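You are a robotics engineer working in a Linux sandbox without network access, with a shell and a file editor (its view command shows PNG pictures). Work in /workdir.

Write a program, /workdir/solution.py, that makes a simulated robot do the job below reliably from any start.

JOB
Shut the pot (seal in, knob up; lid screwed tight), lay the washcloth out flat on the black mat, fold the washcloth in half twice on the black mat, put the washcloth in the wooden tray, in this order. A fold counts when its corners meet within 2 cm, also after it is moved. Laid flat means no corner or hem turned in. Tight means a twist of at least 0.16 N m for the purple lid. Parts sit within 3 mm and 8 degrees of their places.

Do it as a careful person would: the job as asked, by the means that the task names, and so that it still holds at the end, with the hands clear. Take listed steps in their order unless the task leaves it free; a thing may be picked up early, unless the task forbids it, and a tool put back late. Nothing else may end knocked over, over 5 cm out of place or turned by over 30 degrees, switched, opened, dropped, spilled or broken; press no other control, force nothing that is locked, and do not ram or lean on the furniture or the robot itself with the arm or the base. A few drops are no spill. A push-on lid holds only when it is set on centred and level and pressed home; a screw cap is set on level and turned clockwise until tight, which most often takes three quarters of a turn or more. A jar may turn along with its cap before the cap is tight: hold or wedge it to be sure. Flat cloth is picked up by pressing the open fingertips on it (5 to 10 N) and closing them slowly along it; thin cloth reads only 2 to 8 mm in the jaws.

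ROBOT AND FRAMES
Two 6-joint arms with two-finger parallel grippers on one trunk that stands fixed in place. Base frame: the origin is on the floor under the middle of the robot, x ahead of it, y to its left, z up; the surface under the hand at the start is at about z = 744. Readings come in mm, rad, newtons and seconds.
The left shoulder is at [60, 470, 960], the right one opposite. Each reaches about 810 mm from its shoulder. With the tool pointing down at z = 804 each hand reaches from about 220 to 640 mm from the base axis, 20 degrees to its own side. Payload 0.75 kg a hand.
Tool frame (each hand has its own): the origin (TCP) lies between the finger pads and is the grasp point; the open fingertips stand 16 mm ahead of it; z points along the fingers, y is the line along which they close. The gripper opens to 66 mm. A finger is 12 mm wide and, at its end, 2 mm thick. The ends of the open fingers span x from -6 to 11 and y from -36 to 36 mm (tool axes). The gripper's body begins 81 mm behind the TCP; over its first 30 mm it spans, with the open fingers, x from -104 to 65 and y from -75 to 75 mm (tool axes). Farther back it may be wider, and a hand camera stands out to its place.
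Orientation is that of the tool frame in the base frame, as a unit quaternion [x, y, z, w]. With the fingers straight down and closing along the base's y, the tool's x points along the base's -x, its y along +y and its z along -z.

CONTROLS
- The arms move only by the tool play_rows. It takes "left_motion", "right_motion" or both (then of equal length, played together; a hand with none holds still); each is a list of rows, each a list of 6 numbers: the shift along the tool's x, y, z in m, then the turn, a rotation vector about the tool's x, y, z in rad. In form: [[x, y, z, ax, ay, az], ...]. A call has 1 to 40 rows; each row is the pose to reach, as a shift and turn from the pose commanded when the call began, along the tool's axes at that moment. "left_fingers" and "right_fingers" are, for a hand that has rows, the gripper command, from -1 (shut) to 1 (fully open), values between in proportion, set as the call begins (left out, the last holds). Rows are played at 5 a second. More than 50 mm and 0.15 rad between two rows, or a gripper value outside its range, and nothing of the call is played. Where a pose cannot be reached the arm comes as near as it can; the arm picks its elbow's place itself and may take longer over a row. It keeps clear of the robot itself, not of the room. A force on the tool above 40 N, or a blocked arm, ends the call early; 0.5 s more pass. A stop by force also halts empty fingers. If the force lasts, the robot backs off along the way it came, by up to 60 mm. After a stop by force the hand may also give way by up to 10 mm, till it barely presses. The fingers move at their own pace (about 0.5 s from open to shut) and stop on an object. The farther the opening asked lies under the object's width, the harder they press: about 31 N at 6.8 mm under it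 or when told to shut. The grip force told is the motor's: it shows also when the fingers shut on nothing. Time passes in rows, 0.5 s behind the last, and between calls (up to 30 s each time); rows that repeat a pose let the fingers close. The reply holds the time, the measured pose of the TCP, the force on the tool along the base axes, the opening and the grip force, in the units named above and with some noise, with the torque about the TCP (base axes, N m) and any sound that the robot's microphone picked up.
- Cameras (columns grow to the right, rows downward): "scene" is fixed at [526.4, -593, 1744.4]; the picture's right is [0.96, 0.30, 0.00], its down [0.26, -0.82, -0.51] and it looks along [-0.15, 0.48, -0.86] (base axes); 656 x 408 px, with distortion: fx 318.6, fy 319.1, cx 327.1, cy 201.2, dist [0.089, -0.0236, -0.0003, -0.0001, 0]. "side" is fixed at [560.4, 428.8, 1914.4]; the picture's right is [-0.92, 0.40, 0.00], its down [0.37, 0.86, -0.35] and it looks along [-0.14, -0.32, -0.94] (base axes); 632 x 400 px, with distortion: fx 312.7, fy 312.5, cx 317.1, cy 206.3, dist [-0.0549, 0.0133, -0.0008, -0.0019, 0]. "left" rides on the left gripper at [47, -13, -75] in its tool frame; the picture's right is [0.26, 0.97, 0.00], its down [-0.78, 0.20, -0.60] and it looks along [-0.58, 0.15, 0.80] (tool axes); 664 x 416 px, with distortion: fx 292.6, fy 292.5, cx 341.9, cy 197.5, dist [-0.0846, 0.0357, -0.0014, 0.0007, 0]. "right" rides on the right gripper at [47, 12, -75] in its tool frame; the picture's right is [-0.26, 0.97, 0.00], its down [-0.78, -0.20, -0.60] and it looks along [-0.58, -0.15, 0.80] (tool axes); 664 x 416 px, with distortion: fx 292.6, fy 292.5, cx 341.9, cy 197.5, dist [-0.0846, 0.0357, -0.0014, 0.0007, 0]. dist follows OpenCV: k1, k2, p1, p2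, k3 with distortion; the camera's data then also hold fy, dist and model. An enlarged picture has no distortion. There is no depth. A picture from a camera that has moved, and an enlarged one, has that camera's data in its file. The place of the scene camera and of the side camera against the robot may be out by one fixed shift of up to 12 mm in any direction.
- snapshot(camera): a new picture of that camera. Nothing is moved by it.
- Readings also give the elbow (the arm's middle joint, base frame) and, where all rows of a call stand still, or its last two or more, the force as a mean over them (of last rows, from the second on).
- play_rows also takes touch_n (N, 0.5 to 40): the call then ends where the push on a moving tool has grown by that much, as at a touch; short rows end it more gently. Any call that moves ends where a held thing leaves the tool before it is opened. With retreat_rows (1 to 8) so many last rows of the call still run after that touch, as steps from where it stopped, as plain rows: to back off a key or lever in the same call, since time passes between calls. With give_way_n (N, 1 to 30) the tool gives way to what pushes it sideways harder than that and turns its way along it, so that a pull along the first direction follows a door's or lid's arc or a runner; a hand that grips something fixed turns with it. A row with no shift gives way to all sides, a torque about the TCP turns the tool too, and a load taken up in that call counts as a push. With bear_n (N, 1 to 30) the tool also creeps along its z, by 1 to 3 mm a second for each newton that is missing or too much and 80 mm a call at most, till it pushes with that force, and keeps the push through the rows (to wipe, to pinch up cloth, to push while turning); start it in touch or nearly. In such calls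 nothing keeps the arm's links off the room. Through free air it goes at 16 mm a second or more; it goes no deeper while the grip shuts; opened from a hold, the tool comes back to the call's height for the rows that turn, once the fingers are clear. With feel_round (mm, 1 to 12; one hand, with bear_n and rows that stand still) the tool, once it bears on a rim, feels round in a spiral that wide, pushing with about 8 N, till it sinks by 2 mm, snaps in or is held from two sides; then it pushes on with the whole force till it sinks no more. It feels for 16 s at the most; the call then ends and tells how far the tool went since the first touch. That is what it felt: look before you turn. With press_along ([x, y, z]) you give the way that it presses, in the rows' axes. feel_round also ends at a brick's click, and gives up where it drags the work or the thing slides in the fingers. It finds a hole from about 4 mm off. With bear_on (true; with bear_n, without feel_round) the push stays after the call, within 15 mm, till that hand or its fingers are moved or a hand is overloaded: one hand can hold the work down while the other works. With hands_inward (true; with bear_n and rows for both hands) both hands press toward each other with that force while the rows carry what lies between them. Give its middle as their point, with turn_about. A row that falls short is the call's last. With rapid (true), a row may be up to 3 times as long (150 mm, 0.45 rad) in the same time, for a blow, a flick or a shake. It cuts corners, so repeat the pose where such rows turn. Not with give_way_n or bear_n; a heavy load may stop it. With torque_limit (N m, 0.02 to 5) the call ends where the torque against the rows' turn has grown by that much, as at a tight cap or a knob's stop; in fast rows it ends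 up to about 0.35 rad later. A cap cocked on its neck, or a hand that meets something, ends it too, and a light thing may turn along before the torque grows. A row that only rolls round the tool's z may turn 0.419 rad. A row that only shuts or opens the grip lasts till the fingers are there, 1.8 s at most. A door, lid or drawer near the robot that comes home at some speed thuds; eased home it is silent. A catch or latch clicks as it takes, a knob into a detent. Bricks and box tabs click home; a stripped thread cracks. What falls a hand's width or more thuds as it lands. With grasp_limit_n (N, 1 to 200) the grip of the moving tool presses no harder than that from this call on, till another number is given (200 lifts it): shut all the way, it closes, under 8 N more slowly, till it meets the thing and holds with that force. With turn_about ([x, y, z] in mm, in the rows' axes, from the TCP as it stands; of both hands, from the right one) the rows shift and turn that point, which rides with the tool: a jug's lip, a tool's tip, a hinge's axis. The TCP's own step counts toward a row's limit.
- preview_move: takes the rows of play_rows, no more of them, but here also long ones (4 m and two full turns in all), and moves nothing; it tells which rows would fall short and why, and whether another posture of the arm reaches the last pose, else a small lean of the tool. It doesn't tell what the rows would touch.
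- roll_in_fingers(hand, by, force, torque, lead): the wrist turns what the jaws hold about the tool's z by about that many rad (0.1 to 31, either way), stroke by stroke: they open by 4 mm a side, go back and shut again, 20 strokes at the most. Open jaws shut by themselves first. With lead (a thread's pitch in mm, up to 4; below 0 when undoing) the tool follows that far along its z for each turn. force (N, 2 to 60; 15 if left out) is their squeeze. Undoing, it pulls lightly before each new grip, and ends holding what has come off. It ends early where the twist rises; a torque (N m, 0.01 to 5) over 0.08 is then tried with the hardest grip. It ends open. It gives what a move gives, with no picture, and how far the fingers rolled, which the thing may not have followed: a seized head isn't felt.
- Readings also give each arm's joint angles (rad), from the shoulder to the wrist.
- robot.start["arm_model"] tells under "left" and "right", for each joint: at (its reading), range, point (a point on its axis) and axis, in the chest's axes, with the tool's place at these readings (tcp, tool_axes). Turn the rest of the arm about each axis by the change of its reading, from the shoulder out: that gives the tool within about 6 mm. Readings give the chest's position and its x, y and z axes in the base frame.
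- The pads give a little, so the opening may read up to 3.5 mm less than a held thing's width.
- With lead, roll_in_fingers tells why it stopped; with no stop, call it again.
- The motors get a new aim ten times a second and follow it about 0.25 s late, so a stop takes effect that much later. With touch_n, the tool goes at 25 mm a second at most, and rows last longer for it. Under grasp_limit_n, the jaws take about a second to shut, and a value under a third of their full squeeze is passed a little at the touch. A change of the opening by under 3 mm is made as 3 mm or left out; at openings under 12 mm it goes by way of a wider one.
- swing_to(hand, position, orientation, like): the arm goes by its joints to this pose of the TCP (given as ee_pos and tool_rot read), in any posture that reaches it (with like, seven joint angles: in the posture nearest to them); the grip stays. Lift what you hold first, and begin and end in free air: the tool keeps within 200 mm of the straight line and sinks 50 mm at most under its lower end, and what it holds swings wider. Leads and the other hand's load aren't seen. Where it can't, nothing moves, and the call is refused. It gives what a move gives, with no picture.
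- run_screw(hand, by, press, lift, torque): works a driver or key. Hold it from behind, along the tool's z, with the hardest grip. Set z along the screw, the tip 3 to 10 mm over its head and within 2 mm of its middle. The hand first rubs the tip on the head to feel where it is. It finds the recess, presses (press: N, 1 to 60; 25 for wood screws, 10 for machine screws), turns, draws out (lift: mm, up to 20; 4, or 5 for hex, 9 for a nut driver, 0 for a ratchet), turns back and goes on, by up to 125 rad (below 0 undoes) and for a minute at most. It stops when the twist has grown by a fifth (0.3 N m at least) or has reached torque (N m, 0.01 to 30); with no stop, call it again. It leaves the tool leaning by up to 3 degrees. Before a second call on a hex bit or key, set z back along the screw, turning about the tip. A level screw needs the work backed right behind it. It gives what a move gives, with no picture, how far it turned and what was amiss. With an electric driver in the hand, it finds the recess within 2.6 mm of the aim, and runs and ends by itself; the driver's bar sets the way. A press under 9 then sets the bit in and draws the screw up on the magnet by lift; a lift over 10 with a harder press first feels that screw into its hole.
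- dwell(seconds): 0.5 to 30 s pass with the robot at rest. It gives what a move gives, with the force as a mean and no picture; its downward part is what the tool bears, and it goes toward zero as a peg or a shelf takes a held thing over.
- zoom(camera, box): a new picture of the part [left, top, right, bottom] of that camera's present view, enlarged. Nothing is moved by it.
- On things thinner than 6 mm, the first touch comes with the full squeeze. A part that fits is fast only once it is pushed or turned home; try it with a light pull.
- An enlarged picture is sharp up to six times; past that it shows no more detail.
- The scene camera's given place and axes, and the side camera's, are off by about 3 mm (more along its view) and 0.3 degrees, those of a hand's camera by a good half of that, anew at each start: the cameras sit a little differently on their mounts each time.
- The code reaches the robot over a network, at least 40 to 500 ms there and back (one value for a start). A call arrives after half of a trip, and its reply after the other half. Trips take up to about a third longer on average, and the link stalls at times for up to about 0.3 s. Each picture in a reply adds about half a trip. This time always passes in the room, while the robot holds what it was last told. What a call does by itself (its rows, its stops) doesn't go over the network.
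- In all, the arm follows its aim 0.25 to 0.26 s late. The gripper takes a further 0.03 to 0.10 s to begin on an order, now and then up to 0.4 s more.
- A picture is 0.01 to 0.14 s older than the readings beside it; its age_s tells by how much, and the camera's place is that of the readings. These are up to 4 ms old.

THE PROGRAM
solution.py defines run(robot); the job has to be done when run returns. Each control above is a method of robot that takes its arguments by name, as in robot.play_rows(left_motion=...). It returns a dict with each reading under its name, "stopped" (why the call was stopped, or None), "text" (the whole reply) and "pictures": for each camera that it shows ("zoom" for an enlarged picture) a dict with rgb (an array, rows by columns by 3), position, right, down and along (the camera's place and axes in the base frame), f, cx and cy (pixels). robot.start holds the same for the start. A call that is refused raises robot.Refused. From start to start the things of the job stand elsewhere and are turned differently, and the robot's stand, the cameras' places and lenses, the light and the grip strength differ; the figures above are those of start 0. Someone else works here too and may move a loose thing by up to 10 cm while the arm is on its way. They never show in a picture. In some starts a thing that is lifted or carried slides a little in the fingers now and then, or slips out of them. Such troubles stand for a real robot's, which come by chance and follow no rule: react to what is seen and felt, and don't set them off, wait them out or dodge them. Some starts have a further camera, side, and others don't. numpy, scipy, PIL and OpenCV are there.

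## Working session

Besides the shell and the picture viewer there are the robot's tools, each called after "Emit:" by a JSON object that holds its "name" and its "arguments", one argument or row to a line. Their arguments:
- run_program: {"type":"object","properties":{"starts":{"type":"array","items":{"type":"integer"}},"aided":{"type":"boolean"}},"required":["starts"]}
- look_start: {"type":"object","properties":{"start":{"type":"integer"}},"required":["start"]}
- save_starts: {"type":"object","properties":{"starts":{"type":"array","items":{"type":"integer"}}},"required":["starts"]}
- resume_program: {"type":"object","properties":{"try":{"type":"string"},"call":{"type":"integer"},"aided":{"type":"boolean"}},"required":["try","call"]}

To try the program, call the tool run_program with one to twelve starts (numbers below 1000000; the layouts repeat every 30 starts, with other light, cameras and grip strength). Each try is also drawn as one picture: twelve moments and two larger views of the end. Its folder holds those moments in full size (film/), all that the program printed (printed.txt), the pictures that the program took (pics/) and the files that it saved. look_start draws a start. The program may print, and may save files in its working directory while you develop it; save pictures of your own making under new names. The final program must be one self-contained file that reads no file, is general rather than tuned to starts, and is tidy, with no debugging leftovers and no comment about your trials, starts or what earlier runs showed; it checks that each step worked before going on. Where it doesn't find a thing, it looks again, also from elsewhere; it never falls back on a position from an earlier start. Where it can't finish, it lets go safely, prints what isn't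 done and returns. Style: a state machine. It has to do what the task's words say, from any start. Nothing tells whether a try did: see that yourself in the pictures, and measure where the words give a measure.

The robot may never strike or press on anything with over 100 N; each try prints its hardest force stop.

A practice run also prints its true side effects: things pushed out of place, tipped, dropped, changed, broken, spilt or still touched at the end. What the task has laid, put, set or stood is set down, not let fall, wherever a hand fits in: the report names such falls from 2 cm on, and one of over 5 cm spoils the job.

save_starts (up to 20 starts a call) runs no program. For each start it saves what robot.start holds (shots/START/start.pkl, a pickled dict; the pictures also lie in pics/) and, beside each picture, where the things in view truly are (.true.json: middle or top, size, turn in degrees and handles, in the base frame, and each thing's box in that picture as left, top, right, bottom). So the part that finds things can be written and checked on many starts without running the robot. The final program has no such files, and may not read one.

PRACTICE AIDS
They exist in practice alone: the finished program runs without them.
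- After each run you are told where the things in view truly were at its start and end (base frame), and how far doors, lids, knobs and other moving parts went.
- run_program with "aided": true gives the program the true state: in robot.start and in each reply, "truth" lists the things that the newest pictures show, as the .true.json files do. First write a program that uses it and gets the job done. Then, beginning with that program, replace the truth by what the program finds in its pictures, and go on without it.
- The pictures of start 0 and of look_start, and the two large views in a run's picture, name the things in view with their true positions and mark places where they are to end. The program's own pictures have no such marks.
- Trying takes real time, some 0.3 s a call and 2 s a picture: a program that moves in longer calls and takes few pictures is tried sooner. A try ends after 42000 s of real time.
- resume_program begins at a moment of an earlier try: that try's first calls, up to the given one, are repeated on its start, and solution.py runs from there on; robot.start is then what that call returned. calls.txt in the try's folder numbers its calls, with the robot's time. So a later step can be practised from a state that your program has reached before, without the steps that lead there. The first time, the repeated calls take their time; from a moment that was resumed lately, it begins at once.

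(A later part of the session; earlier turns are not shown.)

```bash
cd /workdir && cat src/90_main.py src/dev.py; cat mk build
```

```text
class Job:
    """The state machine. Each state does one step, checks it and returns the next state."""

    STEPS = ("shut the pot", "lay the washcloth flat", "fold the washcloth twice", "put the washcloth in the tray")
    # For each state: how often it may be entered, and the state to go on with after trouble in it.
    STATES = {
        "survey": (3, "survey"),
        "look_into_pot": (10, "look_into_pot"),
        "insert_seal": (5, "look_into_pot"),
        "press_seal": (4, "look_into_pot"),
        "set_lid_on": (5, "set_lid_on"),
        "turn_lid": (10, "turn_lid"),
        "find_cloth": (20, "find_cloth"),
        "judge_cloth": (40, "find_cloth"),
        "trail": (16, "find_cloth"),
        "stretch": (12, "find_cloth"),
        "lay": (12, "find_cloth"),
        "iron": (10, "find_cloth"),
        "fold_once": (6, "find_cloth"),
        "fold_twice": (5, "find_cloth"),
        "stow": (4, "find_cloth"),
    }

    def __init__(self, robot):
        self.rig = Rig(robot)
        self.pot = self.cloth = None
        self.entered = dict.fromkeys(self.STATES, 0)
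        self.steps_done = 0
        self.lid_turned = 0.0
        self.mends = 0

    def run(self, state="survey"):
        while state is not None and self.entered[state] < self.STATES[state][0]:
            enter_state(self, state)  # DEV
            self.entered[state] += 1
            try:
                state = getattr(self, state)()
            except Trouble as trouble:
                print(f"{state}: {trouble}")
                note_trouble(self, state, trouble)  # DEV
                self.let_go()
                state = self.STATES[state][1]
        self.let_go()
        park(self.rig)
        left = self.STEPS[self.steps_done:]
        print("Not done: " + "; ".join(left) if left else "Done.")

    def let_go(self):
        """Sets down what the hands hold."""
        try:
            if self.cloth is not None:
                self.cloth.hands.set_down(self.cloth.mat)
            elif self.pot is not None:
                self.pot.put_back()
        except Trouble as trouble:
            print(f"letting go: {trouble}")

    def survey(self):
        rig = self.rig
        mat = find_mat(rig.first["scene"])
        if mat is None:
            park(rig)
            mat = find_mat(rig.look("scene"))
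        if mat is None:
            raise Trouble("the mat was not found")
        note_mat(rig, mat)  # DEV
        if not calibrate_arms(rig, mat):
            raise Trouble("the hands' cameras do not agree on the mat")
        park(rig)
        walls = table_ends([rig.first["scene"], rig.look("scene")], mat) + [5, 22]
        log("walls", walls - mat.centre)  # DEV
        for arm in rig.arms:
            arm.walls = walls
        self.pot = PotWork(rig, mat)
        if PARAMS.get("skip_pot"): return skip_pot(self)  # DEV
        return "look_into_pot"

    def look_into_pot(self):
        empty = self.pot.find_open_pot()
        self.pot.make_room()
        return "insert_seal" if empty else "press_seal"

    def insert_seal(self):
        self.pot.insert_seal()
        return "look_into_pot"

    def press_seal(self):
        self.pot.press_seal()
        return "set_lid_on"

    def set_lid_on(self):
        self.pot.pot = self.pot.hover(POT, self.pot.pot)
        self.pot.set_lid_on()
        return "turn_lid"

    def turn_lid(self):
        turned, resisted = self.pot.turn_lid()
        self.lid_turned += turned
        if not resisted or self.lid_turned < 1.5 * np.pi:
            return "turn_lid"
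        self.steps_done = 1
        self.cloth = ClothWork(self.rig, self.pot.mat, self.pot.hover(CAPPED_POT, self.pot.pot))
        return "find_cloth"

    def find_cloth(self):
        self.steps_done = 1
        self.cloth.look()
        return "judge_cloth"

    def judge_cloth(self):
        """Picks the least that will get the cloth flat; two mends in a row that fail mean starting afresh."""
        cloth = self.cloth
        if cloth.lies_open and not cloth.raised_tips():
            self.steps_done = 2
            return "fold_once"
        self.mends += 1
        if self.mends <= 3 and cloth.lies_open and self.mends % 2:
            return "iron"
        if self.mends <= 3 and cloth.view.area > 0.65 * CLOTH_SIDE ** 2 and cloth.take_hem():
            return "lay"
        return "trail"

    def trail(self):
        self.mends = 0
        self.cloth.pick_up()
        if self.cloth.trail():
            return "stretch"
        self.let_go()
        return "find_cloth"

    def stretch(self):
        self.cloth.stretch()
        self.cloth.take_neighbour()
        return "lay"

    def lay(self):
        self.cloth.lay()
        return "judge_cloth"

    def iron(self):
        self.cloth.iron()
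        return "judge_cloth"

    def fold_once(self):
        self.cloth.fold_once()
        return "fold_twice"

    def fold_twice(self):
        self.cloth.fold_twice()
        self.steps_done = 3
        return "stow"

    def stow(self):
        self.cloth.stow()
        self.cloth.check_stowed()
        self.steps_done = 4
        return None


def run(robot):
    return dev_run(robot)  # DEV
    Job(robot).run()
import pickle, time, io, traceback  # DEV
np.set_printoptions(precision=1, suppress=True, linewidth=220)  # DEV
_DEV = dict(calls=0, t=0.0, truth={}, f=None, quiet=False, t0=time.time())  # DEV
TRUTH = _DEV['truth']  # DEV
def log(*a):  # DEV
    if _DEV['quiet']: print(*a); return  # DEV
    if _DEV['f'] is None: _DEV['f'] = open('log.txt', 'w')  # DEV
    a = [round(float(x), 2) if isinstance(x, (float, np.floating)) else x for x in a]  # DEV
    print('[%d %.0fs]' % (_DEV['calls'], _DEV['t']), *a, file=_DEV['f'], flush=True)  # DEV
def note_reply(control, args, r):  # DEV
    _DEV['reply'] = r; _DEV['calls'] += 1; _DEV['t'] = r.get('time', _DEV['t'])  # DEV
    for t in r.get('truth') or []: TRUTH[t['name']] = t  # DEV
    if r.get('stopped'): log('   stopped:', r['stopped'])  # DEV
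    extra = {k: v for k, v in r.items() if not (k in ('stopped', 'text', 'time', 'truth', 'pictures', 'taken', 'arm_model', 'stops so far') or k.startswith(('left_', 'right_', 'chest')) or 'joints allow' in k or 'of its own' in k)}  # DEV
    if extra: log('   told:', extra)  # DEV
def note_picture(camera, p):  # DEV
    d = {k: v for k, v in vars(p).items() if k not in ('rgb', 'colour', 'hidden')}  # DEV
    d = {k: (v.p, v.R) if isinstance(v, Pose) else v for k, v in d.items()}  # DEV
    p.number = _DEV['calls']  # DEV
    _DEV.setdefault('pics', {})[_DEV['calls']] = dict(d, camera=camera, truth=dict(TRUTH), rgb=cv2.imencode('.png', p.rgb)[1] if _DEV.get('keep') else None, hidden=cv2.imencode('.png', (p.hidden > .5).astype(np.uint8))[1] if _DEV.get('keep') else None)  # DEV
def keep(name, value):  # DEV
    pickle.dump(value, open(name + '.pkl', 'wb'))  # DEV
def dump(name, rgb):  # DEV
    if not _DEV['quiet']: cv2.imwrite('d%03d_%s.jpg' % (_DEV['calls'], name), np.nan_to_num(rgb).astype(np.uint8)[..., ::-1])  # DEV
def finish_dev():  # DEV
    keep('pics', _DEV.get('pics', {})); keep('lags', _DEV.get('lags', [])); log('real seconds', time.time() - _DEV['t0'])  # DEV
def checkpoint(name, thing):  # DEV
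    import copyreg  # DEV
    class P(pickle.Pickler):  # DEV
        def persistent_id(self, o):  # DEV
            if o is _DEV.get('robot'): return 'robot'  # DEV
            if isinstance(o, type) and globals().get(o.__name__) is o and o.__module__ == Pose.__module__: return o.__name__  # DEV
    P(open('ck_%s.pkl' % name, 'wb')).dump((thing, _DEV['calls'], dict(TRUTH))); log('checkpoint', name)  # DEV
def restore(path):  # DEV
    class U(pickle.Unpickler):  # DEV
        def persistent_load(self, i): return _DEV.get('robot') if i == 'robot' else globals()[i]  # DEV
    thing, _DEV['calls'], t = U(open(path, 'rb')).load(); TRUTH.update(t)  # DEV
    return thing  # DEV
def dump_view(v, pictures, seen, z):  # DEV
    plan = v.plan; ims = [np.nan_to_num(plan.draw(p, z, p.rgb.astype(np.float32))) * (0.4 + 0.6 * s[..., None]) for p, s in zip(pictures, seen)]  # DEV
    ims = [np.ascontiguousarray(i.astype(np.uint8)) for i in ims]  # DEV
    if v.found:  # DEV
        for im in ims:  # DEV
            cv2.polylines(im, [plan.cell(v.outline).round().astype(np.int32)], True, (255, 0, 0), 1)  # DEV
            for c in v.corners + v.true_corners:  # DEV
                q = plan.cell(c.place).astype(int).tolist(); cv2.circle(im, q, 4, (0, 255, 0) if c.score > .45 else (255, 0, 255), 1)  # DEV
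                cv2.putText(im, '%.1f' % c.score, (q[0] + 5, q[1]), 0, .35, (255, 255, 255))  # DEV
        x = plan.cell(v.outline); a = np.maximum(x.min(0).astype(int) - 30, 0); b = x.max(0).astype(int) + 30  # DEV
        ims = [i[a[1]:b[1], a[0]:b[0]] for i in ims]  # DEV
        log('view area %.2f' % (v.area / 90000), [(c.place.round().astype(int).tolist(), int(np.degrees(c.angle)), round(float(c.score), 1), c.hems) for c in v.true_corners])  # DEV
    v.image = np.hstack(ims); dump('view', v.image)  # DEV
def dump_round(part, picture, foot):  # DEV
    im = picture.rgb.copy()  # DEV
    for r, h in part.circles:  # DEV
        for q in picture.project(foot + r * part.RING + h * UP)[::2]: cv2.circle(im, tuple(q.round().astype(int).tolist()), 1, (0, 255, 0), -1)  # DEV
    _DEV['round'] = im; dump(part.name.replace(' ', '_'), im)  # DEV
def note_lag(arm, lag, end, path, bad):  # DEV
    e = np.linalg.lstsq(arm.jacobian(arm.reading), arm.reading.twist_to(end), rcond=None)[0]  # DEV
    _DEV.setdefault('lags', []).append(dict(n=_DEV['calls'], arm=arm.name, old=arm.lag, new=lag, e=e, rows=len(path), rest=sum(p is path[-1] for p in path) - 1, bad=bool(bad) or bool(arm.strain.any()), p=arm.reading.p, q=_DEV['reply'].get(arm.name + '_joint angles')))  # DEV
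PARAMS = {}  # DEV
class Halt(Exception): pass  # DEV
def true_corners(rig): return np.array(TRUTH['washcloth']['own_corners']) + rig.off  # DEV
def note_mat(rig, mat): rig.off = np.r_[mat.centre - TRUTH['black mat']['top'][:2], 0] if 'black mat' in TRUTH else np.zeros(3); log('mat', mat.centre, np.degrees(mat.yaw), 'off', rig.off)  # DEV
def corner_error(rig, p):  # DEV
    if 'washcloth' not in TRUTH: return None  # DEV
    d = p - true_corners(rig)[:, :2]; return d[np.argmin(np.linalg.norm(d, axis=1))]  # DEV
def hang_truth(rig, tip):  # DEV
    if 'washcloth' in TRUTH: c = true_corners(rig); return 'true', round(tip[2] - c[:, 2].min()), 'held at', np.sort(np.linalg.norm(c - tip, axis=1)).round()  # DEV
def log_cloth(rig, look=False):  # DEV
    if 'washcloth' not in TRUTH: return  # DEV
    if look: show_hands(rig, 'end', 90)  # DEV
    c = true_corners(rig); t = TRUTH['washcloth']; d = np.linalg.norm(c[:, None] - c, axis=2)  # DEV
    line = ('cloth', (c - [0, 0, MAT_Z]).round(0).astype(int).tolist(), 'open', t['lies_open'], 'top', t['top_z'] - MAT_Z, 'pairs %.0f all %.0f' % (min(max(d[0, 1], d[2, 3]), max(d[0, 3], d[1, 2])), d.max()))  # DEV
    if line != _DEV.get('line'): log(*line)  # DEV
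    _DEV['line'] = line  # DEV
def show_hands(rig, name, half):  # DEV
    if not PARAMS.get('peek'): return  # DEV
    box = np.array([a.pose.tip + [x * half, y * half * .5, z] for a in rig.arms for x in (-1, 1) for y in (-1, 1) for z in (MAT_Z - a.pose.tip[2], 0)])  # DEV
    dump(name, rig.look_at('scene', box).rgb)  # DEV
def peek(rig, arms):  # DEV
    if not PARAMS.get('peek'): return  # DEV
    ims = []  # DEV
    for a in arms:  # DEV
        box = np.array([a.pose.tip + a.pose.R @ [x * 20, y * 32, 0] for x in (-1, 1) for y in (-1, 1)]); ims.append(cv2.resize(rig.look_at(a.name, box).rgb, (332, 208)))  # DEV
    dump('peek', np.hstack(ims)); log_cloth(rig)  # DEV
def rel(rig, what):  # DEV
    if 'washcloth' not in TRUTH or not PARAMS.get('peek'): return  # DEV
    rig.look('scene', [300, 180, 360, 220]); c = true_corners(rig) - [0, 0, MAT_Z]  # DEV
    if not hasattr(rig, 'order') or what == 'flat':  # DEV
        if what != 'flat': return  # DEV
        m = c.mean(0); rig.order = [int(np.argmax((c - m)[:, :2] @ d)) for d in ([1, -1], [-1, -1], [-1, 1], [1, 1])]  # DEV
    c = c[rig.order]; r = lambda v: str(v.round().astype(int).tolist()).replace(' ', ''); d = np.linalg.norm(c[:, None] - c, axis=2)  # DEV
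    if what == 'flat' or d[0, 1] < 80: log('REL', what, *(rig.order if what == 'flat' else ()), 'BR', r(c[0]), 'TR-BR', r(c[1] - c[0]), 'BL', r(c[3]), 'TL-BL', r(c[2] - c[3]), *(('BL-BR', r(c[3] - c[0]), 'ALL %.1f' % d.max(), 'xy %.1f' % np.linalg.norm(c[:, None, :2] - c[:, :2], axis=2).max()) if d.max() < 100 else ()))  # DEV
def shots(rig, name, places, half=45):  # DEV
    if not PARAMS.get('peek'): return  # DEV
    boxes = [np.array([[p[0] + a * half, p[1] + b * half, z] for a in (-1, 1) for b in (-1, 1) for z in (744, 770)]) for p in places]  # DEV
    dump(name, np.hstack([cv2.resize(rig.look_at('scene', box).rgb[:, 120:540], (250, 247)) for box in boxes]))  # DEV
def enter_state(job, state):  # DEV
    log('STATE', state, job.entered[state] + 1)  # DEV
    if state in ('look_into_pot', 'press_seal', 'set_lid_on', 'turn_lid') or (state == 'find_cloth' and not job.entered[state]):  # DEV
        for n in ('body butter pot', 'white seal', 'purple lid'):  # DEV
            if n in TRUTH: t = TRUTH[n]; log('  T', n[-4:], t.get('centre'), 'yaw', t.get('yaw'), 'tilt', t.get('tilt'), t.get('foot_top_z'))  # DEV
    if state in PARAMS.get('halt_at', ()) and _DEV.get('begun') or _DEV['t'] - _DEV['t_first'] > PARAMS.get('halt_time', 1e9): raise Halt(state)  # DEV
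    _DEV['begun'] = True  # DEV
    if PARAMS.get('checkpoints') and state not in ('survey', 'look_into_pot', 'press_seal'):  # DEV
        r = job.rig.call('dwell', seconds=0.5); name = '%03d_%s' % (_DEV['calls'], state); checkpoint(name, (job, state))  # DEV
        open('ck.idx', 'a').write(repr((name, r['time'], list(r['left_ee_pos']) + list(r['right_ee_pos']))) + '\n')  # DEV
def note_trouble(job, state, trouble):  # DEV
    log('TROUBLE', state, trouble)  # DEV
    if PARAMS.get('peek'): dump('trouble', job.rig.look('scene').rgb); log_cloth(job.rig)  # DEV
    if state in PARAMS.get('halt_trouble', ()): raise Halt(state)  # DEV
def skip_pot(job):  # DEV
    job.cloth = ClothWork(job.rig, job.pot.mat, np.array(TRUTH['body butter pot']['centre']) + job.rig.off); return 'find_cloth'  # DEV
def variant():  # DEV
    import glob, os  # DEV
    Q = eval(open('/workdir/queue.txt').read())  # DEV
    n = len(set(os.path.basename(d)[:3] for d in glob.glob('/workdir/runs/*') if os.path.basename(d)[:3] >= Q[0] and os.path.exists(d + '/log.txt') and os.path.realpath(d) != os.path.realpath('.')))  # DEV
    log('VAR', n, Q[1 + n]); return Q[1 + n]  # DEV
def dev_run(robot):  # DEV
    import glob, os  # DEV
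    _DEV['robot'] = robot; _DEV['keep'] = PARAMS.get('keep', True); s = robot.start; _DEV['t_first'] = s.get('time', 0)  # DEV
    try:  # DEV
        if s.get('time', 0) < 1:  # DEV
            note_reply('start', {}, s); _DEV['calls'] = 0; job, state = Job(robot), 'survey'  # DEV
        else:  # DEV
            here = np.r_[s['left_ee_pos'], s['right_ee_pos']]  # DEV
            found = [(abs(t - s['time']) + np.abs(here - p).max(), os.path.dirname(f) + '/ck_%s.pkl' % n) for f in glob.glob('/workdir/runs/*/ck.idx') for n, t, p in map(eval, open(f))]  # DEV
            job, state = restore(min(found)[1]); _DEV['t'] = s['time']; log('resumed', min(found))  # DEV
        if PARAMS.get('queue'): PARAMS.update(variant())  # DEV
        for k, v in PARAMS.items():  # DEV
            if k in globals().get('F', ()): F[k] = v  # DEV
            if '.' in k: setattr(globals()[k.split('.')[0]], k.split('.')[1], v)  # DEV
        if 'experiment' in globals(): return experiment(job)  # DEV
        job.run(PARAMS.get('state', state)); log('END steps', job.steps_done)  # DEV
    except Halt as h: log('HALT', h)  # DEV
    except Exception: log(traceback.format_exc()); print('EXC')  # DEV
    finally: finish_dev()  # DEV
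#!/bin/bash
# dev build: mk 'key=value, ...' [extra files]
cd /workdir; P="$1"; shift
(cat src/10_geometry.py src/dev.py src/[2-9]*.py "$@"; echo "PARAMS.update(dict($P))  # DEV") > solution.py; python3 -m py_compile solution.py
#!/bin/bash
# final build
cd /workdir; cat src/[1-9]*.py | grep -v '# DEV$' > solution.py; python3 -m py_compile solution.py; wc -l solution.py
```

```bash
cd /workdir && cat exp/m0.py; echo ------; cat exp/m4.py; cat queue.txt
```

```text
def plan_ridge(hand, spot, depth, opening, z, ways, least_tilt=0.0):
    yaws = [bearing(way * spot.inward) for way in ways]
    landing = hand.level_stance(spot.place + depth * spot.inward, z, yaws, 0.1, least_tilt)
    return None if landing is None else Pinch(landing, opening, spot.inward)
def mid(a, b):
    s = Spot((a.place + b.place) / 2, across(unit(b.place - a.place)))
    def seen_in(view, s=s):
        o = view.outline[view.clear] - s.place; n = o @ s.inward; t = o @ across(s.inward)
        k = (np.abs(np.abs(t) - 35) < 20) & (np.abs(n) < 22)
        r = Spot(s.place + np.median(n[k]) * s.inward, s.inward); r.seen_in = lambda v: seen_in(v, r)
        return r
    s.seen_in = seen_in
    return s
def lay_fold(self, P, end, way, axis):
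    hands, left, right = self.hands, self.left, self.right
    span = left.stance[:2] - right.stance[:2]; turned = wrap(axis - bearing(span)); width = length(span) + P.get('wider', 0)
    first = {h: h.stance for h in hands.both}
    def at(back, z, lean=0.0):
        return {h: stance(end - back * way + h.arm.side * width / 2 * heading(axis), z, first[h][3] + turned, first[h][4:] - lean * way) for h in hands.both}
    run = P.get('run', 195); L = P.get('lean', 0.0)
    hands.carry(([] if P.get('lifted') else [hands.raised(hands.both, 60), hands.raised(hands.both, 175)]) + [at(run, 175)], 120, rest=4)
    show_hands(self.rig, 'hang', 130); log_cloth(self.rig)
    hands.carry([at(run - 10, 135), at(run - 60, 98, L / 2), at(45, 40, L), at(0, P.get('z', 9), L)], 100, rest=2)
    show_hands(self.rig, 'laid', 170)
    hands.lay_corners({h: way for h in hands.both}, P.get('bz', 8), P.get('far', 20))
def fold1(self, P):
    s, hands, left, right = self.sheet, self.hands, self.left, self.right
    rel(self.rig, 'flat')
    self.take({left: mid(s.far_left, s.near_left), right: mid(s.near_right, s.far_right)}, lambda h, sp: plan_ridge(h, sp, P.get('depth', 12), P.get('w', 36), 1.5, (1,)))
    end = np.array([max(self.mat.centre[0] - 185, 345), 45.0])
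    lay_fold(self, P, end, np.array([-1.0, 0]), np.pi / 2)
    self.look(end + [65, 0], [140, 210]); s = self.sheet
    shots(self.rig, 'fold1', s.places)
def fold2(self, P):
    s, hands, left, right = self.sheet, self.hands, self.left, self.right
    def plan(h, sp):
        if h is right: return plan_ridge(h, sp, P.get('sdepth', 10), P.get('sw', 40), 3, (1,), P.get('stilt', 0.5))
        if P['mode'] == 'ridge': return plan_ridge(h, sp, P.get('depth', 6), P.get('w', 40), 2.5, (-1,))
        return h.plan_scoop(sp, thickness=P['thick'], ways=(1,), depth=P['d'], freedom=0.0)
    spots = {left: mid(s.far_right, s.far_left), right: mid(s.near_left, s.near_right)}
    if P.get('drag'):
        sp = self.take({right: spots[right]}, plan, CLOTH_Z + 2)[right]; rel(self.rig, 'spine'); hem = spots[left]; before = right.stance[:2].copy()
        box = np.array([[s.middle[0] + a * 90, s.middle[1] + b * 160, 750] for a in (-1, 1) for b in (-1, 1)])
        dump('ridge', self.rig.look_at('left', box).rgb)
        hands.carry([hands.raised([right], 4), {right: right.stance + np.r_[-P['drag'] * sp.inward, P.get('lift', 5), 0, 0, 0]}], 40, rest=2); rel(self.rig, 'dragged')
        dump('ridge', self.rig.look_at('left', box).rgb); dump('ridge', self.rig.look_at('scene', box).rgb)
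        hem = Spot(hem.place + right.place[:2] - before, hem.inward); pin = plan(left, hem)
        self.rig.move({left.arm: left.exact_pose(pin.stance, pin.nip).shifted([20, 0, 70])}, rest=1)
        hands.pinch({left: pin})
    elif P.get('push'):
        hands.hover({left: plan(left, spots[left])})
        spots[left] = spots[left].seen_in(self.see(['left'], spots[left].place + 20 * spots[left].inward, 80, CLOTH_Z + 2))
        arm, sp = left.arm, spots[left]
        pin = plan_ridge(left, sp, P.get('pd', 10), P.get('pw', 40), 3, (-1,))
        hands.land({left: pin}); rel(self.rig, 'landed')
        goal = left.exact_pose(pin.stance, pin.nip).shifted(at_height(P['push'] * sp.inward, 0.0))
        self.rig.move({arm: [arm.pushing(goal, -P.get('pf', 4) * UP)]}, speed=30, rest=2, touching=True); log('pushed', arm.pose.p - goal.p, arm.force); rel(self.rig, 'pushed')
        self.rig.move({arm: [goal.shifted(5 * UP), goal.shifted(30 * UP)]}, speed=60); rel(self.rig, 'lifted')
        hands.hover({h: plan(h, spots[h]) for h in spots}); self.see([arm.name], sp.place + 20 * sp.inward, 80, CLOTH_Z + 2); shots(self.rig, 'pushed', [sp.place])
        hands.pinch({h: plan(h, spots[h]) for h in spots})
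    else:
        self.take(spots, plan, CLOTH_Z + 2)
    way = heading(P.get('way', -np.pi / 2)); end = np.array([s.middle[0], P.get('endy', -25.0)])
    lay_fold(self, P, end, way, wrap(bearing(way) - np.pi / 2, np.pi))
    self.look(end - 65 * way, 150); s = self.sheet
    shots(self.rig, 'fold2', s.places)
def stow(self, P):
    hand, hands, rig = self.right, self.hands, self.rig
    park(rig, [rig.left]); self.tray = self.find_tray()
    def plan(h, c):
        landing = h.level_stance(c.place + P.get('depth', 18) * c.inward, 0.5, [bearing(c.inward)], 0.2)
        return None if landing is None else Pinch(landing, P.get('w', 60), c.inward)
    self.take({hand: self.sheet.near_right}, plan, CLOTH_Z + 4); rel(rig, 'shut')
    first = hand.stance
    hands.carry([hands.raised([hand], 30), {hand: first + [20, 20, 110, 0, 0, 0]}, {hand: first + [70, 70, 235, 0, 0, 0]}], 110, rest=2)
    rel(rig, 'hang')
    yaw = wrap(self.tray.yaw, np.pi / 2) + np.pi / 4
    def at(d, z): return {hand: stance(self.tray.centre + d * heading(yaw), z, yaw)}
    hands.carry([at(130, 250), at(128, 205)], 130, rest=3); rel(rig, 'over')
    dump('over', rig.look_at('scene', np.array([[self.tray.centre[0] + a * 150, self.tray.centre[1] + b * 110, z] for a in (-1, 1) for b in (-1, 1) for z in (744, 950)])).rgb)
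    hands.carry([at(75, 165), at(-5, 95), at(-68, 35), at(-88, P.get('z', 10))], 90, rest=2); rel(rig, 'laid')
    hands.release([hand]); rel(rig, 'released')
    self.view = self.watch([self.right], self.tray.centre, 190, TRAY_FLOOR_Z + 4); Sheet(self.view)
def stow_open(self, P):
    hand, hands, rig = self.right, self.hands, self.rig
    park(rig, [rig.left]); self.tray = self.find_tray()
    self.take({hand: self.sheet.far_right}, lambda h, c: h.plan_straddle(c, P.get('depth', 21)), CLOTH_Z + 4); rel(rig, 'shut')
    first = hand.stance
    hands.carry([hands.raised([hand], 30), {hand: first + [-15, 15, 110, 0, 0, 0]}, {hand: first + [-40, 40, 225, 0, 0, 0]}], 110, rest=2)
    yaw = wrap(self.tray.yaw, np.pi / 2) - np.pi / 4
    def at(d, z): return {hand: stance(self.tray.centre + d * heading(yaw), z, yaw)}
    hands.carry([at(-130, 245), at(-125, 200)], 130, rest=3); rel(rig, 'over')
    hands.carry([at(-70, 165), at(10, 95), at(70, 35), at(85, 8)], 90, rest=2); rel(rig, 'laid'); last = hand.stance
    hands.release([hand]); rel(rig, 'released'); shots(rig, 'a', [last[:2]])
    for d in P.get('press', (10, 0)):
        hands.land({hand: Pinch(hand.level_stance(last[:2] + d * heading(yaw), 2 + 5, [yaw], 0.2), 0)}); rel(rig, 'pressed')
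        hands.release([hand], 0); rel(rig, 'lifted'); shots(rig, 'a', [last[:2]])
    self.view = self.watch([self.right], self.tray.centre, 190, TRAY_FLOOR_Z + 4); Sheet(self.view)
def stow_edge(self, P):
    hand, hands, rig, s = self.right, self.hands, self.rig, self.sheet
    park(rig, [rig.left]); self.tray = self.find_tray()
    self.take({hand: mid(s.near_right, s.far_right)}, lambda h, sp: plan_ridge(h, sp, P.get('d', 10), P.get('w', 40), 5, (1,)), CLOTH_Z + 4); rel(rig, 'shut')
    first = hand.stance; yaw = wrap(self.tray.yaw, np.pi / 2); way = heading(yaw - np.pi / 2); c = self.tray.centre - 50 * heading(yaw); Z = P.get('z', 75)
    def at(d, z): return {hand: stance(c + d * way, z, yaw + np.pi / 2)}
    hands.carry([{hand: first + [0, 0, 20, 0, 0, 0]}, {hand: first + [10, -30, Z, 0, 0, 0]}, at(-200, Z)], 100); rel(rig, 'dragged')
    dump('over', rig.look_at('scene', np.array([[c[0] + a * 150, c[1] + 150 + b * 150, z] for a in (-1, 1) for b in (-1, 1) for z in (744, 850)])).rgb)
    hands.carry([at(-50, Z)], 80); rel(rig, 'rim')
    dump('over', rig.look_at('scene', np.array([[c[0] + a * 150, c[1] + 100 + b * 150, z] for a in (-1, 1) for b in (-1, 1) for z in (744, 850)])).rgb)
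    hands.carry([at(30, 45), at(72, 14)], 80, rest=2); rel(rig, 'laid')
    hands.release([hand], 30); rel(rig, 'released')
    self.view = self.watch([self.right], self.tray.centre, 190, TRAY_FLOOR_Z + 4); Sheet(self.view)
------
def slide(self, hand, pin, shift, force, mu=0.6):
    arm = hand.arm; start = hand.exact_pose(pin.stance, pin.nip); before = arm.pose.tip; way = at_height(unit(shift), 0.0); extra = np.zeros(3)
    for k in range(3):
        goal = start.shifted(at_height(shift, 0.0) + extra)
        self.rig.move({arm: [arm.pushing(goal, force * (mu * way - UP))]}, speed=30, rest=2, touching=True); log('slid', arm.pose.tip - before, arm.force)
        miss = shift - (arm.pose.tip - before)[:2]
        if miss @ way[:2] < 4.5: break
        extra += at_height(miss, 0.0)
    return Pose(arm.pose.p, goal.R)
def zoom_left(self, place, name):
    box = np.array([[place[0] - 25 + a * 60, place[1] + b * 70, z] for a in (-1, 1) for b in (-1, 1) for z in (744, 765)])
    dump(name, cv2.resize(self.rig.look_at('scene', box).rgb, (420, 262))); rel(self.rig, name)
def side_shot(self, name):
    a, b = self.left.place, self.right.place
    box = np.array([p + [dx, 0, dz] for p in (a, b) for dx in (-30, 30) for dz in (20, -160)])
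    dump(name, cv2.resize(self.rig.look_at('scene', box).rgb[:, 130:534], (350, 360))); rel(self.rig, name)
def fold2c(self, P):
    s, hands, left, right, rig = self.sheet, self.hands, self.left, self.right, self.rig
    arm = left.arm; w = P.get('w', 40)
    hem, spine = mid(s.far_right, s.far_left), mid(s.near_left, s.near_right)
    def plan(d, w=w): return plan_ridge(left, hem, d, w, 3, (-1,))
    def splan(): return plan_ridge(right, spine, P.get('sdepth', 10), P.get('sw', 40), 3, (1,), P.get('stilt', 0.55))
    hands.hover({left: plan(10)})
    hem = hem.seen_in(self.see(['left'], hem.place + 20 * hem.inward, 80, CLOTH_Z + 2)); rel(rig, 'start')
    pin = plan(P.get('d1', 12)); hands.land({left: pin})
    goal = slide(self, left, pin, P.get('push', 22) * hem.inward, 3)
    rig.move({arm: [goal.shifted(5 * UP), goal.shifted(30 * UP)]}, speed=60); zoom_left(self, hem.place, 'pushed')
    hands.pinch({left: plan(P.get('d2', 4), P.get('w2', 36))}); zoom_left(self, hem.place, 'bottom')
    hands.hover({right: splan()}); spine = spine.seen_in(self.see(['right'], spine.place + 20 * spine.inward, 80, CLOTH_Z + 2))
    hands.pinch({right: splan()}); zoom_left(self, hem.place - [60, 0], 'spine')
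    hands.carry([hands.raised(hands.both, 60), hands.raised(hands.both, 175)], 120, rest=3); side_shot(self, 'hang')
    L, R = left.stance.copy(), right.stance.copy(); d = L[0] - R[0]
    for name, dx, dz in P.get('moves', ()):
        a = np.arcsin(dz / d); r = R + [d * (1 - np.cos(a)) + dx, 0, dz, 0, 0, 0]; r[4] -= a * 0.0
        hands.carry([{left: L, right: r}], 100, rest=3); side_shot(self, name)
    way = heading(P.get('way', -np.pi / 2)); end = np.array([s.middle[0], P.get('endy', -25.0)])
    lay_fold(self, dict(P, lifted=1), end, way, wrap(bearing(way) - np.pi / 2, np.pi))
    self.look(end - 65 * way, 150); s = self.sheet
    shots(self.rig, 'fold2', s.places)
def experiment(job):
    self = job.cloth
    if 'f1' in PARAMS: fold1(self, PARAMS['f1']); enter_state(job, 'fold_twice')
    if 'f2' in PARAMS: fold2c(self, PARAMS['f2']); enter_state(job, 'stow')
    if 'se' in PARAMS: stow_edge(self, PARAMS['se'])
['090', dict(f2=dict(moves=[('closer', 15, 0), ('back', 0, 0), ('tilt', 0, 95), ('level', 0, 0)]))]
```

```bash
cd /workdir && cat src/30_arm.py | sed -n 1,330p; grep REL runs/068*/log.txt | cut -c1-150
```

```text
class Arm:
    """One arm: its geometry, its calibration and the play that friction gives its joints."""

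    PLAY = np.array([1.2, 10.5, 6.5, 0.8, 3.2, 2.4]) / 1000
    STIFFNESS = np.array([72, 265, 227, 47, 78, 12]) * 1000.0
    # Joint offsets, sag, shoulder shift, link lengths, and the camera mount's turn and shift.
    SPREAD = np.r_[0.02, 0.015, 0.015, 0.06, 0.06, 0.08, [0.008] * 3, 10, 10, 5, 2.5, 2.5, [0.005] * 3, [1.5] * 3]
    STRETCH = 575.0
    BODY = np.array([[x, y, z] for x, y in ((-104, -35), (-104, 35), (65, -40), (65, 40), (0, -75), (0, 75))
                     for z in (-81, -140)], float)

    def __init__(self, name, start):
        model = start["arm_model"][name]
        points = np.array(model["point"], float)
        self.name = name
        self.side = 1.0 if name == LEFT else -1.0
        self.shoulder = np.array(start["chest position"]) + points[1]
        self.upper, self.fore = length(points[3] - points[1]), length(points[5] - points[3])
        self.hand = length(model["tcp"] - points[5])
        self.calibration = np.zeros(len(self.SPREAD))
        self.lag = np.zeros(6)
        self.strain = np.zeros(6)
        self.fingers = None
        self.walls = np.full(2, np.inf)
        self.read(start)
        self.mount = self.reading.inverse() @ Picture(start["pictures"][name]).pose

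    def read(self, reply):
        rotation = Rotation.from_quat(reply[self.name + "_tool_rot"]).as_matrix()
        self.reading = Pose(reply[self.name + "_ee_pos"], rotation)
        self.opening = reply[self.name + "_opening"]
        self.force = np.array(reply.get(self.name + "_mean force", reply[self.name + "_force"]))
        self.moment = np.array(reply[self.name + "_moment"])

    @property
    def pose(self):
        return self.true_pose(self.reading)

    def wrist(self, pose):
        return pose.p - self.hand * pose.R[:, 2]

    def joints(self, pose):
        """The six joint axes, and a point on each, with the tool at this pose."""
        wrist = self.wrist(pose)
        span = wrist - self.shoulder
        pitch = unit([-span[1], span[0], 0.0])
        distance = min(length(span), self.upper + self.fore - 1)
        bend = np.arccos((self.upper ** 2 + distance ** 2 - self.fore ** 2) / (2 * self.upper * distance))
        elbow = self.shoulder + self.upper * turn(-bend * pitch) @ unit(span)
        forearm = unit(wrist - elbow)
        axes = np.array([UP, pitch, pitch, forearm, unit(np.cross(forearm, pose.R[:, 2])), pose.R[:, 2]])
        return axes, np.array([self.shoulder, self.shoulder, elbow, wrist, wrist, wrist])

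    def jacobian(self, pose):
        axes, points = self.joints(pose)
        return np.hstack([axes, np.cross(axes, pose.p - points)]).T

    def true_pose(self, reading, calibration=None, joints=None):
        x = self.calibration if calibration is None else calibration
        axes, points = joints or self.joints(reading)
        load = (points[3] + reading.p) / 2
        levers = (np.cross(load - points, -UP) * axes).sum(axis=1) / 400
        angles = x[:6] + np.array([0, x[6], x[7], x[8], x[8], 0]) * levers
        p, R = reading.p, reading.R
        for axis, point, angle in zip(axes[::-1], points[::-1], angles[::-1]):
            joint = turn(axis * angle)
            p, R = point + joint @ (p - point), joint @ R
        return Pose(p + x[9:12] + x[12] * unit(points[2] - points[1]) + x[13] * axes[3], R)

    def reading_for(self, pose, rounds=3):
        reading = pose
        for _ in range(rounds):
            reading = reading @ self.true_pose(reading).inverse() @ pose
        return reading

    def true_mount(self, calibration=None):
        x = self.calibration if calibration is None else calibration
        return self.mount.twisted(x[14:20])

    def place_picture(self, picture):
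        """Gives a picture from this hand its calibrated pose."""
        if not hasattr(picture, "reading"):
            picture.reading = picture.pose @ self.mount.inverse()
        picture.tool = self.true_pose(picture.reading)
        picture.pose = picture.tool @ self.true_mount()

    def calibrate(self, pictures, mat, reaches):
        """Fits the calibration to the mat's edges; returns how many edge points agree."""
        joints = [self.joints(picture.reading) for picture in pictures]
        for reach in reaches:
            matches = [mat.match_edge(picture, reach) for picture in pictures]

            def misses(x):
                mount = self.true_mount(x)
                return np.concatenate([match.misses(self.true_pose(match.picture.reading, x, j) @ mount)
                                       for match, j in zip(matches, joints)])

            self.calibration = robust_fit(misses, self.SPREAD, self.calibration, max(1.5, reach / 8), rounds=3)
            for picture in pictures:
                self.place_picture(picture)
        errors = np.abs(misses(self.calibration))
        log("calibrate", self.name, len(errors), (errors < 1.5).sum(), np.median(errors).round(2), np.degrees(self.calibration[:9]), self.calibration[9:14], np.degrees(self.calibration[14:17]), self.calibration[17:])  # DEV
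        return int((errors < 1.5).sum())

    def reaches(self, pose, stretch=STRETCH):
        body = pose.p + self.BODY @ pose.R.T
        if (length(self.wrist(pose) - self.shoulder) > stretch + 40
                or (body[:, :2] > self.walls - 8).any() or body[:, 2].min() < MAT_Z + 15):
            return False
        reading = self.reading_for(pose, 1)
        axes, points = self.joints(reading)
        span = points[3] - self.shoulder
        roll = np.arccos(np.clip(axes[4] @ reading.R[:, 1], -1, 1))
        bend = np.arccos(axes[3] @ axes[5])
        return (length(span) < stretch and length(span[:2]) > 120
                and points[2, 2] - self.shoulder[2] > 0.185 * self.upper
                and 0.3 < bend < 2.05 and roll < 2.8 and axes[4] @ axes[1] > 0.3)

    def balls(self):
        """Centres and radii of balls that fill the arm as it stands."""
        pose = self.pose
        points = self.joints(pose)[1]
        chain = [(points[1], 70), (points[2], 65), (points[3], 60), (pose.p - 120 * pose.R[:, 2], 105),
                 (pose.p - 45 * pose.R[:, 2], 55), (pose.tip, 8 + self.opening / 2)]
        return [(a + (b - a) * t, r + (s - r) * t)
                for (a, r), (b, s) in zip(chain, chain[1:]) for t in np.linspace(0, 1, 8)]

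    def azimuth(self, point):
        return bearing(np.asarray(point)[:2] - self.shoulder[:2])

    def roll(self, pose):
        """The hand's yaw, were it not leaning, from the arm's own heading."""
        upright = turn(tilt_of(pose.R) * unit(np.cross(pose.R[:, 2], -UP))) @ pose.R
        return wrap(bearing(-upright[:, 0]) - self.azimuth(pose.p))

    def pushing(self, pose, force):
        """The pose to aim at for the soft joints to push with this force at the fingertips of pose."""
        jacobian = self.jacobian(pose)
        torques = jacobian.T @ np.r_[np.cross(pose.tip - pose.p, force), force]
        return pose.twisted(jacobian @ (torques / self.STIFFNESS))

    @property
    def aim(self):
        """Where the hand would be if it touched nothing."""
        return self.true_pose(self.reading.twisted(self.strain))

    @property
    def command(self):
        """What the motors were last told, as a reading."""
        free = self.reading.twisted(self.strain)
        return free.twisted(self.jacobian(free) @ self.lag)

    def rows(self, poses):
        """Rows that lead through these poses, with each joint's play taken up, and the play that is left."""
        previous, command = self.reading.twisted(self.strain), self.command
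        lag, rows = self.lag, [np.zeros(6)]
        for pose in poses:
            reading = self.reading_for(pose)
            jacobian = self.jacobian(reading)
            change = np.linalg.lstsq(jacobian, previous.twist_to(reading), rcond=None)[0]
            lag = np.clip(lag + change * self.PLAY / 0.0006, -self.PLAY, self.PLAY)
            row = command.inverse() @ reading.twisted(jacobian @ lag)
            spin = rotation_vector(row.R)
            spin += 2 * np.pi * unit(spin) * np.round((rows[-1][3:] - spin) @ unit(spin) / (2 * np.pi))
            step = np.r_[row.p / 1000, spin] - rows[-1]
            rows.append(rows[-1] + step / max(1, length(step[:3]) / 0.049, length(step[3:]) / 0.147))
            previous = reading
        return np.round(rows[1:], 5).tolist(), lag


class Rig:
    """The robot: calibrated moves and pictures."""

    def __init__(self, robot):
        self.robot = robot
        self.left, self.right = Arm(LEFT, robot.start), Arm(RIGHT, robot.start)
        self.arms = (self.left, self.right)
        self.first = {name: Picture(data) for name, data in robot.start["pictures"].items()}
        self.fixed = {name: picture.pose for name, picture in self.first.items() if name not in (LEFT, RIGHT)}
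        self.reply = robot.start

    def other(self, arm):
        return self.right if arm is self.left else self.left

    def call(self, control, **arguments):
        try:
            self.reply = getattr(self.robot, control)(**arguments)
        except self.robot.Refused as refusal:
            raise Trouble(f"{control} was refused: {refusal}") from refusal
        note_reply(control, arguments, self.reply)  # DEV
        if LEFT + "_ee_pos" in self.reply:
            for arm in self.arms:
                arm.read(self.reply)
        return self.reply

    def play(self, paths, openings=None, touching=False, **options):
        """Plays a pose a row for each arm in paths; returns why it stopped early, if it did."""
        count = max(len(path) for path in paths.values())
        for first in range(0, count, 40):
            arguments, lags, ends = dict(options), {}, {}
            for arm, path in paths.items():
                poses = (path + path[-1:] * (count - len(path)))[first:first + 40]
                arguments[arm.name + "_motion"], lags[arm] = arm.rows(poses)
                ends[arm] = arm.reading_for(poses[-1])
                if openings and arm in openings:
                    arguments[arm.name + "_fingers"] = float(np.clip(2 * openings[arm] / FULL_OPENING - 1, -1, 1))
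            reply = self.call("play_rows", **arguments)
            stopped = reply["stopped"] or next((key for key in reply if "out of reach" in key), None)
            for arm in paths:
                note_lag(arm, lags[arm], ends[arm], paths[arm], touching or stopped)  # DEV
                if not stopped:
                    arm.lag, arm.strain = lags[arm], touching * arm.reading.twist_to(ends[arm])
                elif "row's line" in stopped:
                    arm.lag = lags[arm]
                else:
                    arm.lag, arm.strain = np.zeros(6), np.zeros(6)
            if stopped:
                return stopped
        return None

    def move(self, goals, speed=170.0, rest=0, **options):
        """Leads each arm in straight legs through its goal or list of goals, all in step."""
        legs = {arm: [arm.aim] + (goal if isinstance(goal, list) else [goal]) for arm, goal in goals.items()}
        count = max(len(stops) for stops in legs.values())
        paths = {arm: [] for arm in goals}
        for k in range(1, count):
            starts = {arm: stops[min(k - 1, len(stops) - 1)] for arm, stops in legs.items()}
            twists = {arm: starts[arm].twist_to(stops[min(k, len(stops) - 1)]) for arm, stops in legs.items()}
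            rows = max(max(length(t[3:]) / (speed / 5), length(t[:3]) / 0.12) for t in twists.values())
            rows = max(1, int(np.ceil(rows)))
            for arm in goals:
                paths[arm] += [starts[arm].twisted(twists[arm] * i / rows) for i in range(1, rows + 1)]
        return self.play({arm: path + path[-1:] * rest for arm, path in paths.items()}, **options)

    def settle(self, arm, pose, tolerance=1.2, **options):
        """Moves the hand to pose and corrects what it falls short by."""
        for _ in range(3):
            stopped = self.move({arm: pose}, rest=2, **options)
            log("   settle", arm.pose.twist_to(pose)[3:], np.degrees(arm.pose.twist_to(pose)[:3]))  # DEV
            if stopped or length(arm.pose.p - pose.p) < tolerance:
                break
        return stopped

    def press(self, arm, pose, force):
        """Presses down on what the hand meets at pose, till about that force is read."""
        asked = 0.4 * force
        for _ in range(6):
            stopped = self.move({arm: arm.pushing(pose, -asked * UP)}, speed=40, rest=2, touching=True)
            log("   press", asked, arm.force, pose.twist_to(arm.pose)[3:])  # DEV
            if stopped or force - arm.force[2] < 2.0:
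                break
            asked += 0.55 * (force - arm.force[2])
        return stopped

    def ease(self, arms):
        """Takes the push off without moving the hands."""
        motions = {}
        for arm in arms:
            row = arm.command.inverse() @ arm.reading
            whole = np.r_[row.p / 1000, rotation_vector(row.R)]
            motions[arm.name + "_motion"] = [(whole * share).tolist() for share in (0.25, 0.5, 0.75, 1.0)]
            arm.lag, arm.strain = np.zeros(6), np.zeros(6)
        self.call("play_rows", **motions)

    def shut(self, arms, force=200, rows=3):
        """Shuts the fingers where they stand."""
        aims = {arm: arm.reading.twisted(arm.strain) for arm in arms}
        self.still(arms, rows, {arm: 0 for arm in arms}, grasp_limit_n=force)
        for arm in arms:
            arm.strain = arm.reading.twist_to(aims[arm])

    def still(self, arms, rows=1, openings=None, **options):
        """Rows that stand still, to work the fingers or to bear on something."""
        for arm in arms:
            options[arm.name + "_motion"] = [[0.0] * 6] * rows
            if openings and arm in openings:
                options[arm.name + "_fingers"] = float(np.clip(2 * openings[arm] / FULL_OPENING - 1, -1, 1))
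        return self.call("play_rows", **options)["stopped"]

    def look(self, camera, box=None):
        """A picture, enlarged if a box is given, with its calibrated pose."""
        if box is None:
            data = self.call("snapshot", camera=camera)["pictures"][camera]
        else:
            data = self.call("zoom", camera=camera, box=[int(round(v)) for v in box])["pictures"]["zoom"]
        picture = Picture(data, self.first[camera].table_colour)
        if camera in self.fixed:
            picture.pose = self.fixed[camera]
        else:
            getattr(self, camera).place_picture(picture)
        self.mark_hidden(camera, picture)
        note_picture(camera, picture)  # DEV
        return picture

    def mark_hidden(self, camera, picture):
        """Marks the pixels in which the robot itself shows."""
        picture.hidden = np.zeros(picture.rgb.shape[:2], np.float32)
        for arm in self.arms:
            if arm.name != camera:
                for centre, radius in arm.balls():
                    depth = (centre - picture.pose.p) @ picture.pose.R[:, 2]
                    if depth > radius:
                        pixel = picture.project(centre).astype(int).tolist()
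                        cv2.circle(picture.hidden, pixel, int(picture.focal[0] * radius / depth), 1.0, -1)
            elif arm.fingers is not None:
                pixels = np.indices(picture.size).T
                whole = self.first[camera].project(picture.pose.p + picture.rays(pixels), picture.pose)
                picture.hidden = np.fmax(picture.hidden, picture.sample(whole, arm.fingers))

    def look_at(self, camera, points):
        """The part of a camera's view that holds these points, enlarged."""
        first = self.first[camera]
        if camera in self.fixed:
            pose = self.fixed[camera]
        else:
            pose = getattr(self, camera).pose @ getattr(self, camera).true_mount()
        pixels = np.clip(first.project(points, pose), 0, first.size)
        low, high = pixels.min(axis=0), pixels.max(axis=0)
        if (high - low).min() < 12:
            return self.look(camera)
        return self.look(camera, np.r_[low, high])


[130 229s] REL flat 0 1 2 3 BR [643,-179,6] TR-BR [-293,12,-5] BL [653,112,1] TL-BL [-293,12,6]
[143 253s] REL held BR [479,-103,9] TR-BR [-1,4,-2] BL [482,188,1] TL-BL [-2,4,0]
[145 255s] REL opened BR [479,-103,9] TR-BR [-1,4,-2] BL [482,188,1] TL-BL [-2,3,0]
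[147 258s] REL brushed BR [479,-103,9] TR-BR [-1,4,-2] BL [482,188,1] TL-BL [-2,3,0]
```

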